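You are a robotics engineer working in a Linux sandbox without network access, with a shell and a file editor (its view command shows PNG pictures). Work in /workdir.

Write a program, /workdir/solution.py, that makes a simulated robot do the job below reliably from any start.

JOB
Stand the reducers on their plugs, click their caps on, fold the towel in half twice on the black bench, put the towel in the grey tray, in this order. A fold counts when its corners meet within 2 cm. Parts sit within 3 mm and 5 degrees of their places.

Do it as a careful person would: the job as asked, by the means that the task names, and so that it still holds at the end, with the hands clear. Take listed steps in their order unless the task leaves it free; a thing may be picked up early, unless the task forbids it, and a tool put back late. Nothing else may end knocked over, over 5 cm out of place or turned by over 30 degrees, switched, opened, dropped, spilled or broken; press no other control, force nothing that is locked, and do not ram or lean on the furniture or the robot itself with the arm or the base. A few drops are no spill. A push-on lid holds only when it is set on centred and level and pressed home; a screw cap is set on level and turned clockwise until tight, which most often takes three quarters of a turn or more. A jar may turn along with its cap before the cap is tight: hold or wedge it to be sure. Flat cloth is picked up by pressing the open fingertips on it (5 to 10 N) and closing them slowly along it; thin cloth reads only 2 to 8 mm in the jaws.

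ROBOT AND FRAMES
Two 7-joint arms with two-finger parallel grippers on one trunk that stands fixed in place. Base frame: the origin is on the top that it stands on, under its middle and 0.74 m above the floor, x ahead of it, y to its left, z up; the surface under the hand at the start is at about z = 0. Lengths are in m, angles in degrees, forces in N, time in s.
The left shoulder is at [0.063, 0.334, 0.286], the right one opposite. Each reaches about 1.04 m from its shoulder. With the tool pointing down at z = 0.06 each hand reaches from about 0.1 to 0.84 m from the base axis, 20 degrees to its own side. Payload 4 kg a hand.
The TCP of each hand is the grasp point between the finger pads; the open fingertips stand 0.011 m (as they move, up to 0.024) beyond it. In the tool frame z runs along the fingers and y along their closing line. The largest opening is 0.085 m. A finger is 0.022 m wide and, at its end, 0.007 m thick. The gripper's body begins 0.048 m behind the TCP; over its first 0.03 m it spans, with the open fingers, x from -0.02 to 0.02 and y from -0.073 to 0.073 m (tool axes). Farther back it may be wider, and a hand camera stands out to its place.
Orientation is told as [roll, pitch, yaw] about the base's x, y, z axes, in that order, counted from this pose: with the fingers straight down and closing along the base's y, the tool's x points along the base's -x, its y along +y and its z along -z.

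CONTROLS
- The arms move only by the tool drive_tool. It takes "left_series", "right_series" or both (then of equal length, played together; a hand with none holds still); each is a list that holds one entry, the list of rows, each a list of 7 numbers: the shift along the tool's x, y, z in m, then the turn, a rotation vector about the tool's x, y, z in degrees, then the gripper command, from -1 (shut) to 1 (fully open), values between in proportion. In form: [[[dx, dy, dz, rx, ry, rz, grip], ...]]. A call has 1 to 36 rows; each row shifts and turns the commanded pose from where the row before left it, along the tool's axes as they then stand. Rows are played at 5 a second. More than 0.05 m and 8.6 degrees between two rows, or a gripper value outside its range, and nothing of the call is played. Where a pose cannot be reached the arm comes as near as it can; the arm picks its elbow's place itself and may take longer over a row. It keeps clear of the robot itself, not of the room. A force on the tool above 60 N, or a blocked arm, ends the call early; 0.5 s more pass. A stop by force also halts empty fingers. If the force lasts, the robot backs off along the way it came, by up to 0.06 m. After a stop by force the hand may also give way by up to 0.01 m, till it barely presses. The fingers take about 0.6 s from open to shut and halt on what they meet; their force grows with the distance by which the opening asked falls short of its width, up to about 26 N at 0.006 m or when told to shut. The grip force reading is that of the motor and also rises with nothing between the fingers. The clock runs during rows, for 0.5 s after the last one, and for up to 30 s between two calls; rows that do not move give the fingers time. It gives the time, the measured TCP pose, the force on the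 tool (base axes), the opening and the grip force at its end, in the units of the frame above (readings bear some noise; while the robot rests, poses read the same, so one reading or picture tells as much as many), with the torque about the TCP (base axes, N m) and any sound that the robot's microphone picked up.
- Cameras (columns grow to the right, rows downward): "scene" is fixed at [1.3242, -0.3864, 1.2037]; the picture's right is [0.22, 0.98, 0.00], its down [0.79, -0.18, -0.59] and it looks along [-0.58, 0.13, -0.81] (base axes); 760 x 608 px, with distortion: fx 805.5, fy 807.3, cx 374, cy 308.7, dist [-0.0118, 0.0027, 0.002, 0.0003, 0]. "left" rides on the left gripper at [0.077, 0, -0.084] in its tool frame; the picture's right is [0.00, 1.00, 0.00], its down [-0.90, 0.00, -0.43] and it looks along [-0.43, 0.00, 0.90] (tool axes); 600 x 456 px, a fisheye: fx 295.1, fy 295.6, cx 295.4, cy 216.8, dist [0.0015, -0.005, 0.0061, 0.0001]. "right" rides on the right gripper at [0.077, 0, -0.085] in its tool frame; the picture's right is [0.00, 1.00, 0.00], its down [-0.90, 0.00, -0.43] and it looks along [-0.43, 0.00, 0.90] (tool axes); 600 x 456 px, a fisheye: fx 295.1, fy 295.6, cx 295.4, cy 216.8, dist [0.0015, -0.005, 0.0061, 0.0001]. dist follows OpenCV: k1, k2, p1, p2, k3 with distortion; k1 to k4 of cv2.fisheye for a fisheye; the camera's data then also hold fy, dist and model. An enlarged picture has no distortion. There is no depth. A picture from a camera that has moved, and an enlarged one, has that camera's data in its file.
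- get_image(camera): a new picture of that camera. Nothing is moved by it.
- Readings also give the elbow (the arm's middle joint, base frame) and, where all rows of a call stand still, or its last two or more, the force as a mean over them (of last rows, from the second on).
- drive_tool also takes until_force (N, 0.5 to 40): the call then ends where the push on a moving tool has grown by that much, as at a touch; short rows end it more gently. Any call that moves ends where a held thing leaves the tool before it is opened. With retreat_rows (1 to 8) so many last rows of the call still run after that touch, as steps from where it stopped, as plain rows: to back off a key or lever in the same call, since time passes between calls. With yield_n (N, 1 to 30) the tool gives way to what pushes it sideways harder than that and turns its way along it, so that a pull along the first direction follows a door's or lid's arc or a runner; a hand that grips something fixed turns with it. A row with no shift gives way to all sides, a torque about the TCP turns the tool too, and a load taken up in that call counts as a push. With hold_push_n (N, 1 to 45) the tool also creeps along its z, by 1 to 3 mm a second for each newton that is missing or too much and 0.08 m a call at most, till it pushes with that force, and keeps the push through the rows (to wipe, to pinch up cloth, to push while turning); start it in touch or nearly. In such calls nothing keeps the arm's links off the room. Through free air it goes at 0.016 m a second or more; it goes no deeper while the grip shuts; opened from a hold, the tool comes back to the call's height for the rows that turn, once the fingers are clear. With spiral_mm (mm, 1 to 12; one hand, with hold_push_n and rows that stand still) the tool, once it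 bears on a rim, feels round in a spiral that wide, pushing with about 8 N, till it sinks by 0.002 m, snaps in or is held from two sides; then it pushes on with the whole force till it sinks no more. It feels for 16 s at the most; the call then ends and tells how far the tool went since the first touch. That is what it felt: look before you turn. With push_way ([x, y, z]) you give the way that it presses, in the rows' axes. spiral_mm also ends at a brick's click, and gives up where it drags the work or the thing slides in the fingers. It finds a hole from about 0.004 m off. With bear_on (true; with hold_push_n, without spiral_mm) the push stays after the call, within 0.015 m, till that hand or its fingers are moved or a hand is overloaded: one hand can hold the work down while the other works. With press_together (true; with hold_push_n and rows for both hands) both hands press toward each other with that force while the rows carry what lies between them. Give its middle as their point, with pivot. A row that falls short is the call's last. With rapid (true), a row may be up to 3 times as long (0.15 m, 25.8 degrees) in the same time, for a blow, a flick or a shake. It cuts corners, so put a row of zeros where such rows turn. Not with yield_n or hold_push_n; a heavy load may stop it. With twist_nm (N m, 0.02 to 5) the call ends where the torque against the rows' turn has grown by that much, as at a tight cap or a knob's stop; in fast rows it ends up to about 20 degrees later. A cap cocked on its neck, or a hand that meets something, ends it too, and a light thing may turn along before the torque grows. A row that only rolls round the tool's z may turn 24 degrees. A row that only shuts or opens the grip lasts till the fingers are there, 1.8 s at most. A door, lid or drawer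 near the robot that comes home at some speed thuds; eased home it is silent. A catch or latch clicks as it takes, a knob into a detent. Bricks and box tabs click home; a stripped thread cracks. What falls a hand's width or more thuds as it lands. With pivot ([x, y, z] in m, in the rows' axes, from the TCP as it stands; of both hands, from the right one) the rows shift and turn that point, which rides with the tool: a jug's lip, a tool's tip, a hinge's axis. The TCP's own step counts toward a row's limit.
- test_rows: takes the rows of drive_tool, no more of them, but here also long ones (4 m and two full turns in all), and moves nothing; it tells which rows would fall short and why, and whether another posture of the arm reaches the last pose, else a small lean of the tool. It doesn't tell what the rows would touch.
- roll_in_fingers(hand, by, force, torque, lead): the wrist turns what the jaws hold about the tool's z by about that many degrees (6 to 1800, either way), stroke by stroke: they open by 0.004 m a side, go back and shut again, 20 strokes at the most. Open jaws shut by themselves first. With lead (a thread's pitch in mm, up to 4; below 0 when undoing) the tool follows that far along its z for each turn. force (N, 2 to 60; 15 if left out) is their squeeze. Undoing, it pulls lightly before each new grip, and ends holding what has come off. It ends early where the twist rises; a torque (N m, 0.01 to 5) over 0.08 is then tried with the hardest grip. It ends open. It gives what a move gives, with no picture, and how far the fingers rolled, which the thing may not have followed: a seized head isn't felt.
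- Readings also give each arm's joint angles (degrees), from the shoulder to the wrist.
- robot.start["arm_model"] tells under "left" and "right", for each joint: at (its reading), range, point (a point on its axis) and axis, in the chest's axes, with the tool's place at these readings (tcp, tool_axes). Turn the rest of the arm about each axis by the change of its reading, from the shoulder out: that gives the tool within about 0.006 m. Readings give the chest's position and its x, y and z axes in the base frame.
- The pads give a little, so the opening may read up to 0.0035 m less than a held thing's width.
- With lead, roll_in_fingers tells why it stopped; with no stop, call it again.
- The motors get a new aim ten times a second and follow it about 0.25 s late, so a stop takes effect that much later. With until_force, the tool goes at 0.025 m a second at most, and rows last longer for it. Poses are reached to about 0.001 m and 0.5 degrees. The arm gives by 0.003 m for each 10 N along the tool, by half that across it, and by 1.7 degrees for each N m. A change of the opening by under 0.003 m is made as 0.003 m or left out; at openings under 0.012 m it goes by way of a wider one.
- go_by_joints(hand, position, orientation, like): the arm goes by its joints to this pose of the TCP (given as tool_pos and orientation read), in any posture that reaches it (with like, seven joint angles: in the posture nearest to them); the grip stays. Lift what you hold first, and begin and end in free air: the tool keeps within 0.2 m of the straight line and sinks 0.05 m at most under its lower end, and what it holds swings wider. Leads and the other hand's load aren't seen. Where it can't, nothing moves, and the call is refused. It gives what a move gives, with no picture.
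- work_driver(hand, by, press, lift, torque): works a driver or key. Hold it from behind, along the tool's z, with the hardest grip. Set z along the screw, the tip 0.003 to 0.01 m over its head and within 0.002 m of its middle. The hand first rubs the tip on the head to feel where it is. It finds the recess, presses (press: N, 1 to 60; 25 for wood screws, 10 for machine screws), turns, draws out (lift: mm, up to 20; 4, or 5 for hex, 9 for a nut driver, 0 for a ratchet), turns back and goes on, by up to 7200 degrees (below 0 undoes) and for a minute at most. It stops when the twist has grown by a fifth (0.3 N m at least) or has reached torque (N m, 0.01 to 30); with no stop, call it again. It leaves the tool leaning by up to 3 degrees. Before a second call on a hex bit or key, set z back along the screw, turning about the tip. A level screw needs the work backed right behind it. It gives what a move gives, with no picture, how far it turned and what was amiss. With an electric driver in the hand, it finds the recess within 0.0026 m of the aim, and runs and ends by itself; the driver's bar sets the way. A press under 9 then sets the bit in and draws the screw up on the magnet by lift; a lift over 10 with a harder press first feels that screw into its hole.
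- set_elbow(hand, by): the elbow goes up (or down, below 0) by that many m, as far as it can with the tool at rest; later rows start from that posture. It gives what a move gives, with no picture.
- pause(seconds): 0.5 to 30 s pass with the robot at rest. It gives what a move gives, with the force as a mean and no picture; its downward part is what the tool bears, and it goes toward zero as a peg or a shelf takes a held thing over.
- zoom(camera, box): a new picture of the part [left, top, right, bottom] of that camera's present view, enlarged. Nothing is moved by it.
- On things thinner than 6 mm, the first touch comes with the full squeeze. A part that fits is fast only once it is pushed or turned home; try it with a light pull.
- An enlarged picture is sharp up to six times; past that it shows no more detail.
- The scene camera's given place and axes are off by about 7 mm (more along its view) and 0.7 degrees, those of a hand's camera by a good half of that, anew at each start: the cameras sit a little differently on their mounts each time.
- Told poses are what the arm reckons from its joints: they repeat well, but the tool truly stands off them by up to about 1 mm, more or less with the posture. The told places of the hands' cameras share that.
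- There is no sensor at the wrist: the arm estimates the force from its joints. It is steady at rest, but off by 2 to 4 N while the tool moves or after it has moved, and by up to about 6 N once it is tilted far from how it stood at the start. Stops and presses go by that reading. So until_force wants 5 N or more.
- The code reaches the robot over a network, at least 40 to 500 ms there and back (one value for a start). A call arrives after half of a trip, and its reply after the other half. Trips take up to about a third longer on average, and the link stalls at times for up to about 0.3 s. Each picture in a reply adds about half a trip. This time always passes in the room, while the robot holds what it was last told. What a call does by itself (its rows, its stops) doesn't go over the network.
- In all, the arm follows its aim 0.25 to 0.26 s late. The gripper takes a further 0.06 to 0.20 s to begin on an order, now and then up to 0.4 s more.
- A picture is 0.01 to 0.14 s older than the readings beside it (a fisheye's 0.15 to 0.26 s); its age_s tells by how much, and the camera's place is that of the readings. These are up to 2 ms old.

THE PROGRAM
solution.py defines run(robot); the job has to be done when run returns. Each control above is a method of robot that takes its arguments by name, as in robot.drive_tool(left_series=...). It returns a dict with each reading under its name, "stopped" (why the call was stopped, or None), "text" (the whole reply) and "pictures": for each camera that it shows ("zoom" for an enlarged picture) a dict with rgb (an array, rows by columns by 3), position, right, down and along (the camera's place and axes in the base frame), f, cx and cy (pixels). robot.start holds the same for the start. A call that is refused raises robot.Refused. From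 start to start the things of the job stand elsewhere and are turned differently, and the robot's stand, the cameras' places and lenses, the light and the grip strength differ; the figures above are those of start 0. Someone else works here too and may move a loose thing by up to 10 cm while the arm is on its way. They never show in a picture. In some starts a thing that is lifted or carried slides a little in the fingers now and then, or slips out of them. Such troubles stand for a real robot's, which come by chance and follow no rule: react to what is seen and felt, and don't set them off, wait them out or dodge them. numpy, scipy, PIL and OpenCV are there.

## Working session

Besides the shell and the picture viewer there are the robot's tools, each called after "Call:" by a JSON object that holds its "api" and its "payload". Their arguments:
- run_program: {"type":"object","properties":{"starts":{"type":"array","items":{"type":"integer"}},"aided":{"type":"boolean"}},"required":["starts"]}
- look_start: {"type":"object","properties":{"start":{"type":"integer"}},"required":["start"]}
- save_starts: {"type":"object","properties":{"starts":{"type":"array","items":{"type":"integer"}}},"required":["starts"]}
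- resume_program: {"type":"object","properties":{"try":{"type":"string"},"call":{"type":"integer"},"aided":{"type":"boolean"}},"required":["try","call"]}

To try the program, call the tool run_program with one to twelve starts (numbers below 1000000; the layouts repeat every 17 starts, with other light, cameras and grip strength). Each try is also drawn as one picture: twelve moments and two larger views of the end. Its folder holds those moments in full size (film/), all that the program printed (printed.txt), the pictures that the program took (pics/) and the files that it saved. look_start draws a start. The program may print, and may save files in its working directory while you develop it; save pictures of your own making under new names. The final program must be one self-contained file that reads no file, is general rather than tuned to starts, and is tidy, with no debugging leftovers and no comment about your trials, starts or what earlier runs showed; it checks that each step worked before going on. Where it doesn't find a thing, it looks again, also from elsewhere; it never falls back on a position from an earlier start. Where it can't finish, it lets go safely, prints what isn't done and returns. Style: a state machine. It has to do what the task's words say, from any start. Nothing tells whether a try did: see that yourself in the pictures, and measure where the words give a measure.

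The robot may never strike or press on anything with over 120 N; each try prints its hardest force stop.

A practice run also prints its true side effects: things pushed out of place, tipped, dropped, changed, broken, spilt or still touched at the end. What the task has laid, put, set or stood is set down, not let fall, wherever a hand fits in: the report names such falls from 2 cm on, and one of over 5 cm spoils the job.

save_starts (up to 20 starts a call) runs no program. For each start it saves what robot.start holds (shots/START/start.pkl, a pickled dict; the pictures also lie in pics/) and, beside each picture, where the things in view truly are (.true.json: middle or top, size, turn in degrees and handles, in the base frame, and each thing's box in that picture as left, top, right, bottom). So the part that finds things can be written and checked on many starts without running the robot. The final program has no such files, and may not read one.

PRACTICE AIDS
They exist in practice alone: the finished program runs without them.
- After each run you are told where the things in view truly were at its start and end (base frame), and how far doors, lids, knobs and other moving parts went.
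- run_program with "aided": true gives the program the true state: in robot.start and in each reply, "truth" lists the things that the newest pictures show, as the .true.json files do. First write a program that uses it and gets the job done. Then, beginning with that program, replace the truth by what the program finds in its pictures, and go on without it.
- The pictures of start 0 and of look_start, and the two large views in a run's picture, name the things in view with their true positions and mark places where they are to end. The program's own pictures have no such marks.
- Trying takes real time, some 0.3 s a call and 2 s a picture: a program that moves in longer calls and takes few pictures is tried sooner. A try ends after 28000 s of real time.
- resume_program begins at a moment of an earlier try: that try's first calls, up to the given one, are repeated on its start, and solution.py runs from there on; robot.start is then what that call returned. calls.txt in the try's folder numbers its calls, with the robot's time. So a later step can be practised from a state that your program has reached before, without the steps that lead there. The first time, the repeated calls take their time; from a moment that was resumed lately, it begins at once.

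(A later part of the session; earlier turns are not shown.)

```bash
cd /workdir; cat dev/src/40_fit.py
```

```text
# ---------------------------------------------------------------- reducers and caps

CARRY_HEIGHT = 0.074
FINGER_PLAY = 0.024
BARE, STOOD, COVERED, CLICKED = range(4)


class Fitter:
    """Finds the reducers and caps and fits them on the plate."""

    def __init__(self, body, room):
        self.body, self.room = body, room
        self.hand = "right"
        self.loose = []
        self.heap = []
        self.seats = [BARE] * len(SEATS)
        self.snapped = set()
        self.held = None

    # ------------------------------------------------------------ what stands where

    def posts(self, but=None, seat=None):
        """The things on the bench as upright cylinders, without one loose part or one seat."""
        posts = []
        for part in self.loose:
            if part is not but:
                kind = part.kind
                posts += [(*part.place, kind.radius, part.level + 0.012),
                          (*part.place, max(kind.grip_width / 2, 0.8 * kind.radius), part.level + kind.height)]
        for index, (size, _) in enumerate(SEATS):
            top = PLATE_TOP + (REDUCERS[size].height + 0.003 if self.seats[index] else PLUGS[size].height)
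            if index != seat:
                posts.append((*seat_place(self.room.plate, index), CAPS[size].radius, top))
        if but is None or not but.level:
            rim = [*grid(np.linspace(-0.104, 0.104, 15), [-0.06, 0.06]).reshape(-1, 2),
                   *grid([-0.104, 0.104], np.linspace(-0.045, 0.045, 7)).reshape(-1, 2)]
            posts += [(*place, 0.011, PLATE_TOP) for place in on_bench(self.room.plate, rim)]
        return posts

    def update_room(self):
        self.room.posts = np.array(self.posts() + self.heap)

    def note_heap(self, view):
        """Keep the hand off the crumpled towel."""
        outline = Outline.find(view, 0.015)
        if outline is not None:
            places = Plan(outline.points.min(0), outline.points.max(0), 0.025).places.reshape(-1, 2)
            self.heap = [(*place, 0.014, min(0.01 + 1.3 * depth, 0.08)) for place, depth in zip(places, outline.covers(places)) if depth > 0.006]

    def note(self, view, middle, half=0.3):
        """Bring the list of loose parts up to date with a picture."""
        def plain(part):
            """Whether a part that stood here could not be missed in the picture."""
            around = at_height(part.place + 0.03 * ring(8), 0.0)
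            return (view.fisheye and not part.level and norm(part.place - view.place[:2]) < 0.8 * view.place[2]
                    and np.all(np.abs(part.place - middle[:2]) < half - 0.04) and view.shows(around).all() and view.shows(around + 0.045 * UP).all())

        seen = [part for part in find_parts(view, Plan.around(middle, half, 0.0015))
                if np.any(np.abs(in_frame(self.room.plate, part.place)) > PLATE_HALF + 0.008)
                and self.room.in_sight(view, part.place) and not self.behind_plate(view, part)]
        if view.camera == "scene":
            seen = [part for part in seen if all(norm(old.place - part.place) > 0.03 for old in self.loose)]
        self.loose = seen + [old for old in self.loose if not plain(old) and all(norm(old.place - part.place) > 0.03 for part in seen)]
        self.update_room()

    def behind_plate(self, view, part):
        """Whether what looks like this loose part is one that has been fitted on the plate."""
        pixel = view.project(at_height(part.place, part.kind.height))
        top = view.on_level(pixel, self.level_of(part.kind) + part.kind.height)
        return any(state and norm(seat_place(self.room.plate, seat) - top) < 0.018 for seat, state in enumerate(self.seats))

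    def forget(self, place):
        self.loose = [part for part in self.loose if norm(part.place - place) > 0.012]
        self.update_room()

    def level_of(self, kind):
        """The height at which the foot of such a part comes to rest on its seat."""
        return PLATE_TOP + (REDUCERS[kind.size].height - 0.009 if kind.colour else 0.0)

    def is_seated(self, view, kind, seat):
        goal = seat_place(self.room.plate, seat)
        place, match = measure_upright(view, kind, goal, self.level_of(kind), doubt=0.003)
        dbg('  seated?', kind.name, seat, (place - goal) * 1e3, match)
        return match > 0.5 and norm(place - goal) < 0.003

    def read_seats(self, view):
        """Correct the seats' states where the picture plainly tells otherwise."""
        for seat, (size, _) in enumerate(SEATS):
            if self.is_seated(view, CAPS[size], seat):
                self.seats[seat] = max(self.seats[seat], COVERED)
            elif self.is_seated(view, REDUCERS[size], seat):
                self.seats[seat] = STOOD
            elif self.is_seated(view, PLUGS[size], seat):
                self.seats[seat] = BARE
        self.update_room()

    def calibrate(self):
        """Measure the plate from several sides, which also tells how the hand's camera is mounted."""
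        room, views, plates = self.room, [], []
        for height, turn in ((0.26, 0), (0.13, -85), (0.11, 0), (0.13, 85)):
            view = room.look(self.hand, room.plate[:2], height, turn)
            plate = find_plate(view)
            if plate is not None:
                room.plate = measure_plate(view, plate)[0]
                views.append(view)
                plates.append(room.plate)
        if len(views) < 3:
            raise Trouble("the plate isn't seen from enough sides")
        self.body.mounts[self.hand], room.plate, fit = calibrate_on_plate(views, plates)
        dbg('calibration', len(views), fit, self.body.mounts[self.hand] * 1e3)
        if fit < 0.6:
            raise Trouble("the views of the plate don't agree")
        return views

    def search(self, kind):
        """Look along the bench until a part of this kind is seen."""
        room = self.room
        for spot in ((0.0, 0.14), (-0.25, 0.12), (0.2, 0.12), (-0.45, 0.12), (-0.3, -0.05), (0.3, 0.0)):
            place = on_bench(room.plate, spot)
            self.note(room.look(self.hand, place, 0.2), place, 0.35)
            if any(part.kind == kind for part in self.loose):
                return
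        self.note(self.body.view("scene"), room.plate, 0.7)
        if not any(part.kind == kind for part in self.loose):
            raise Trouble(f"no {kind.name} is to be seen")

    # ------------------------------------------------------------ taking a part

    def grip_poses(self, kind, foot, lean):
        """Poses, one for each yaw, at which the fingers hold a part whose foot is here."""
        yaws = self.body.middle_yaw(self.hand, foot) + np.arange(-135.0, 136.0, 7.5)
        poses = np.c_[np.tile(foot, (len(yaws), 1)), yaws, np.full(len(yaws), lean), np.zeros(len(yaws))]
        tilt = np.radians(abs(lean))
        tips = foot[2] + kind.grip_height + (0.011 if kind.colour else 0.004) * np.sin(tilt)
        above_tips = (kind.height - kind.grip_height) * (0.5 if kind.colour else 0.8)
        poses[:, :3] = at_height(foot, tips + above_tips) - tool_axes(poses)[..., 2] * (tip_reach(kind.grip_width) - above_tips / np.cos(tilt))
        return poses

    def choose(self, part, seat, heap):
        """The strain and the poses at which to take the part and to fit it; they share their lean."""
        kind, width = part.kind, part.kind.grip_width + FINGER_PLAY
        best = None
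        for lean in (0, 6, -6, 12, -12, 18, -18, 24, -24, 30, -30, 36, -36, 42, 48):
            if best and best[0] < abs(lean) / 3:
                break
            takes = self.grip_poses(kind, at_height(part.place, part.level), lean)
            fits = self.grip_poses(kind, at_height(seat_place(self.room.plate, seat), self.level_of(kind)), lean)
            strain = (self.room.strain(self.hand, takes, width, self.posts(but=part) + heap, rise=0.09)[:, None]
                      + self.room.strain(self.hand, fits, width - 0.008, self.posts(but=part, seat=seat))
                      + np.abs(takes[:, None, 3] - fits[:, 3]) / 150 + abs(lean) / 3)
            take, fit = np.unravel_index(strain.argmin(), strain.shape)
            if best is None or strain.min() < best[0]:
                best = strain.min(), takes[take], fits[fit]
        return best

    def pick(self, kind, seat):
        """Take a loose part of this kind; returns the pose at which it is to be fitted."""
        body, hand = self.body, self.hand
        for heap in (self.heap, []):
            options = [(*self.choose(part, seat, heap), part) for part in self.loose if part.kind == kind]
            strain, take, fit, part = min(options, key=lambda o: o[0] + 3 * norm(o[3].place - self.room.plate[:2]))
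            if strain < 100:
                break
        else:
            self.forget(part.place)
            raise Trouble(f"there is no way to take a {kind.name}")
        over = take[2] + kind.height - kind.grip_height + 0.012
        self.room.travel(hand, raised(take, max(take[2] + 0.06, 0.09)), CARRY_HEIGHT + 0.025, kind.grip_width + FINGER_PLAY)
        place = part.place
        for close in (False, True):
            if close:
                body.settle(hand, raised(take, over))
            view = body.view(hand)
            found, match = measure_upright(view, kind, place, part.level, doubt=0.006)
            dbg('look', kind.name, found, (found - place) * 1e3, match, take, strain)
            if match < 0.55 or norm(found - place) > 0.012:
                self.forget(part.place)
                self.note(self.room.look(hand, place, 0.17), place)
                raise Trouble(f"the {kind.name} is no longer where it was")
            if not close:
                self.note(view, place, 0.15)
            take, place = shifted(take, found - place), found
        body.settle(hand, raised(take, over))
        if body.lower(hand, take[2], 12.0, speed=0.025) and body.place(hand)[2] > take[2] + 0.003:
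            body.lift(hand, 0.06)
            raise Trouble(f"the fingers met something beside the {kind.name}")
        body.settle(hand, take)
        body.grip({hand: kind.grip_width - 0.012}, rows=3, rest=2)
        self.forget(place)
        self.held = kind, (at_height(place, part.level) - body.place(hand)) @ body.axes(hand)
        if not self.holding():
            self.let_go()
            raise Trouble(f"the fingers missed the {kind.name}")
        return fit

    def holding(self):
        return self.held is not None and abs(self.body.width(self.hand) - self.held[0].grip_width + 0.001) < 0.005

    def foot(self):
        return self.body.place(self.hand) + self.body.axes(self.hand) @ self.held[1]

    def let_go(self, rise=0.045):
        kind, self.held = self.held[0], None
        self.body.grip({self.hand: kind.grip_width + FINGER_PLAY - 0.008}, rows=2)
        self.body.lift(self.hand, rise)

    # ------------------------------------------------------------ fitting it

    def with_foot_at(self, pose, place):
        pose = pose.copy()
        pose[:3] = place - tool_axes(pose) @ self.held[1]
        return pose

    def carry(self, pose, place, height):
        """Take the held part over this place, with its foot at this height."""
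        crossing = self.with_foot_at(pose, at_height(place, CARRY_HEIGHT))[2]
        self.room.travel(self.hand, self.with_foot_at(pose, at_height(place, height)), crossing, speed=0.2)

    def aim(self, pose, place, height):
        """See how the part sits in the fingers, and bring it upright and exactly over the place."""
        body, hand, kind = self.body, self.hand, self.held[0]
        foot, swing, match = measure_held(body.view(hand), kind, self.foot())
        dbg('held', (foot - self.foot()) * 1e3, swing, match, body.width(hand) * 1e3)
        if not self.holding():
            raise Trouble(f"the {kind.name} has slipped out")
        pose = pose.copy()
        if match > (0.42 if kind.colour else 0.5):
            self.held = kind, (foot - body.place(hand)) @ body.axes(hand)
            if abs(swing) > 3.0:
                pose[4] = body.pose(hand)[4] - swing
        body.settle(hand, self.with_foot_at(pose, at_height(place, height)))

    def set_down(self, level):
        """Lower the held part until it bears; returns how far above this level it has stopped."""
        body, hand = self.body, self.hand
        body.lower(hand, body.place(hand)[2] - self.foot()[2] + level + 0.003, 12.0, speed=0.02)
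        body.push_down(hand, 7.0, 3)
        dbg('down', (self.foot()[2] - level) * 1e3, body.force(hand))
        return self.foot()[2] - level

    def fit(self, seat, pose):
        """Set the held part on its seat, let it go and see that it is there."""
        body, hand, kind = self.body, self.hand, self.held[0]
        place, level = seat_place(self.room.plate, seat), self.level_of(kind)
        body.sounds = ""
        self.snapped.discard(seat)
        self.carry(pose, place, level + 0.03)
        for _ in range(2):
            self.aim(pose, place, level + 0.016)
            if self.set_down(level) > 0.005:
                body.push_down(hand, 9.0, 4, spiral_mm=4.0)
                dbg('spiral', (self.foot()[2] - level) * 1e3, body.reading['stopped'])
            if self.holding() and self.foot()[2] - level < 0.005:
                break
            body.lift(hand, 0.022)
        else:
            raise Trouble(f"the {kind.name} doesn't go on its seat")
        self.let_go()
        if not self.is_seated(body.view(hand), kind, seat) and not self.is_seated(self.room.look(hand, place, 0.14), kind, seat):
            raise Trouble(f"the {kind.name} isn't on its seat")
        self.seats[seat] = COVERED if kind.colour else STOOD
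        if "snap" in body.sounds:
            self.snapped.add(seat)
        self.update_room()

    def click(self, seat):
        """Press the middle of a cap with the shut fingertips until it snaps."""
        body, hand, kind = self.body, self.hand, CAPS[SEATS[seat][0]]
        top = at_height(seat_place(self.room.plate, seat), self.level_of(kind) + kind.height)
        poses = np.c_[np.zeros((57, 3)), grid(body.middle_yaw(hand, top) + np.arange(-135.0, 136.0, 15.0), [0.0, 8.0, -8.0], [0.0]).reshape(-1, 3)]
        poses[:, :3] = top + 0.008 * UP - tool_axes(poses)[..., 2] * tip_reach(0.0)
        strain = self.room.strain(hand, poses, 0.0, self.posts(seat=seat)) + np.abs(poses[:, 4]) + np.abs(poses[:, 3] - body.pose(hand)[3]) / 30
        pose = poses[strain.argmin()]
        self.room.travel(hand, pose, pose[2] + 0.012, 0.0, speed=0.12)
        body.sounds = ""
        for force in (32.0, 42.0):
            body.push_down(hand, 8.0, 3)
            z = body.place(hand)[2]
            body.push_down(hand, force, 5)
            dbg('press', force, (z - pose[2] + 0.008) * 1e3, (body.place(hand) - pose[:3] + 0.008 * UP) * 1e3, body.force(hand), body.sounds)
            body.move({hand: shifted(pose, [0, 0, 0.012])}, speed=0.1)
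            if "snap" in body.sounds or seat in self.snapped:
                self.seats[seat] = CLICKED
                return
        raise Trouble(f"the {kind.name} doesn't click")

    def put_aside(self):
        """Set the held part on a free place of the bench."""
        kind, pose = self.held[0], self.body.pose(self.hand)
        places = on_bench(self.room.plate, grid(np.arange(-0.35, 0.2, 0.025), np.arange(-0.05, 0.2, 0.025)).reshape(-1, 2))
        places = places[np.all(norm(places[:, None] - self.room.posts[:, :2]) - self.room.posts[:, 2] > 0.055, 1) & (self.room.clearance(places) > 0.05)]
        poses = np.array([self.with_foot_at(pose, place) for place in at_height(places, 0.0)])
        place = places[np.argmin(self.room.strain(self.hand, poses, kind.grip_width + FINGER_PLAY) + 10 * norm(places - pose[:2]))]
        self.carry(pose, place, 0.02)
        self.set_down(0.0)
        self.let_go()
        self.loose.append(Part(kind, place))
        self.update_room()
```

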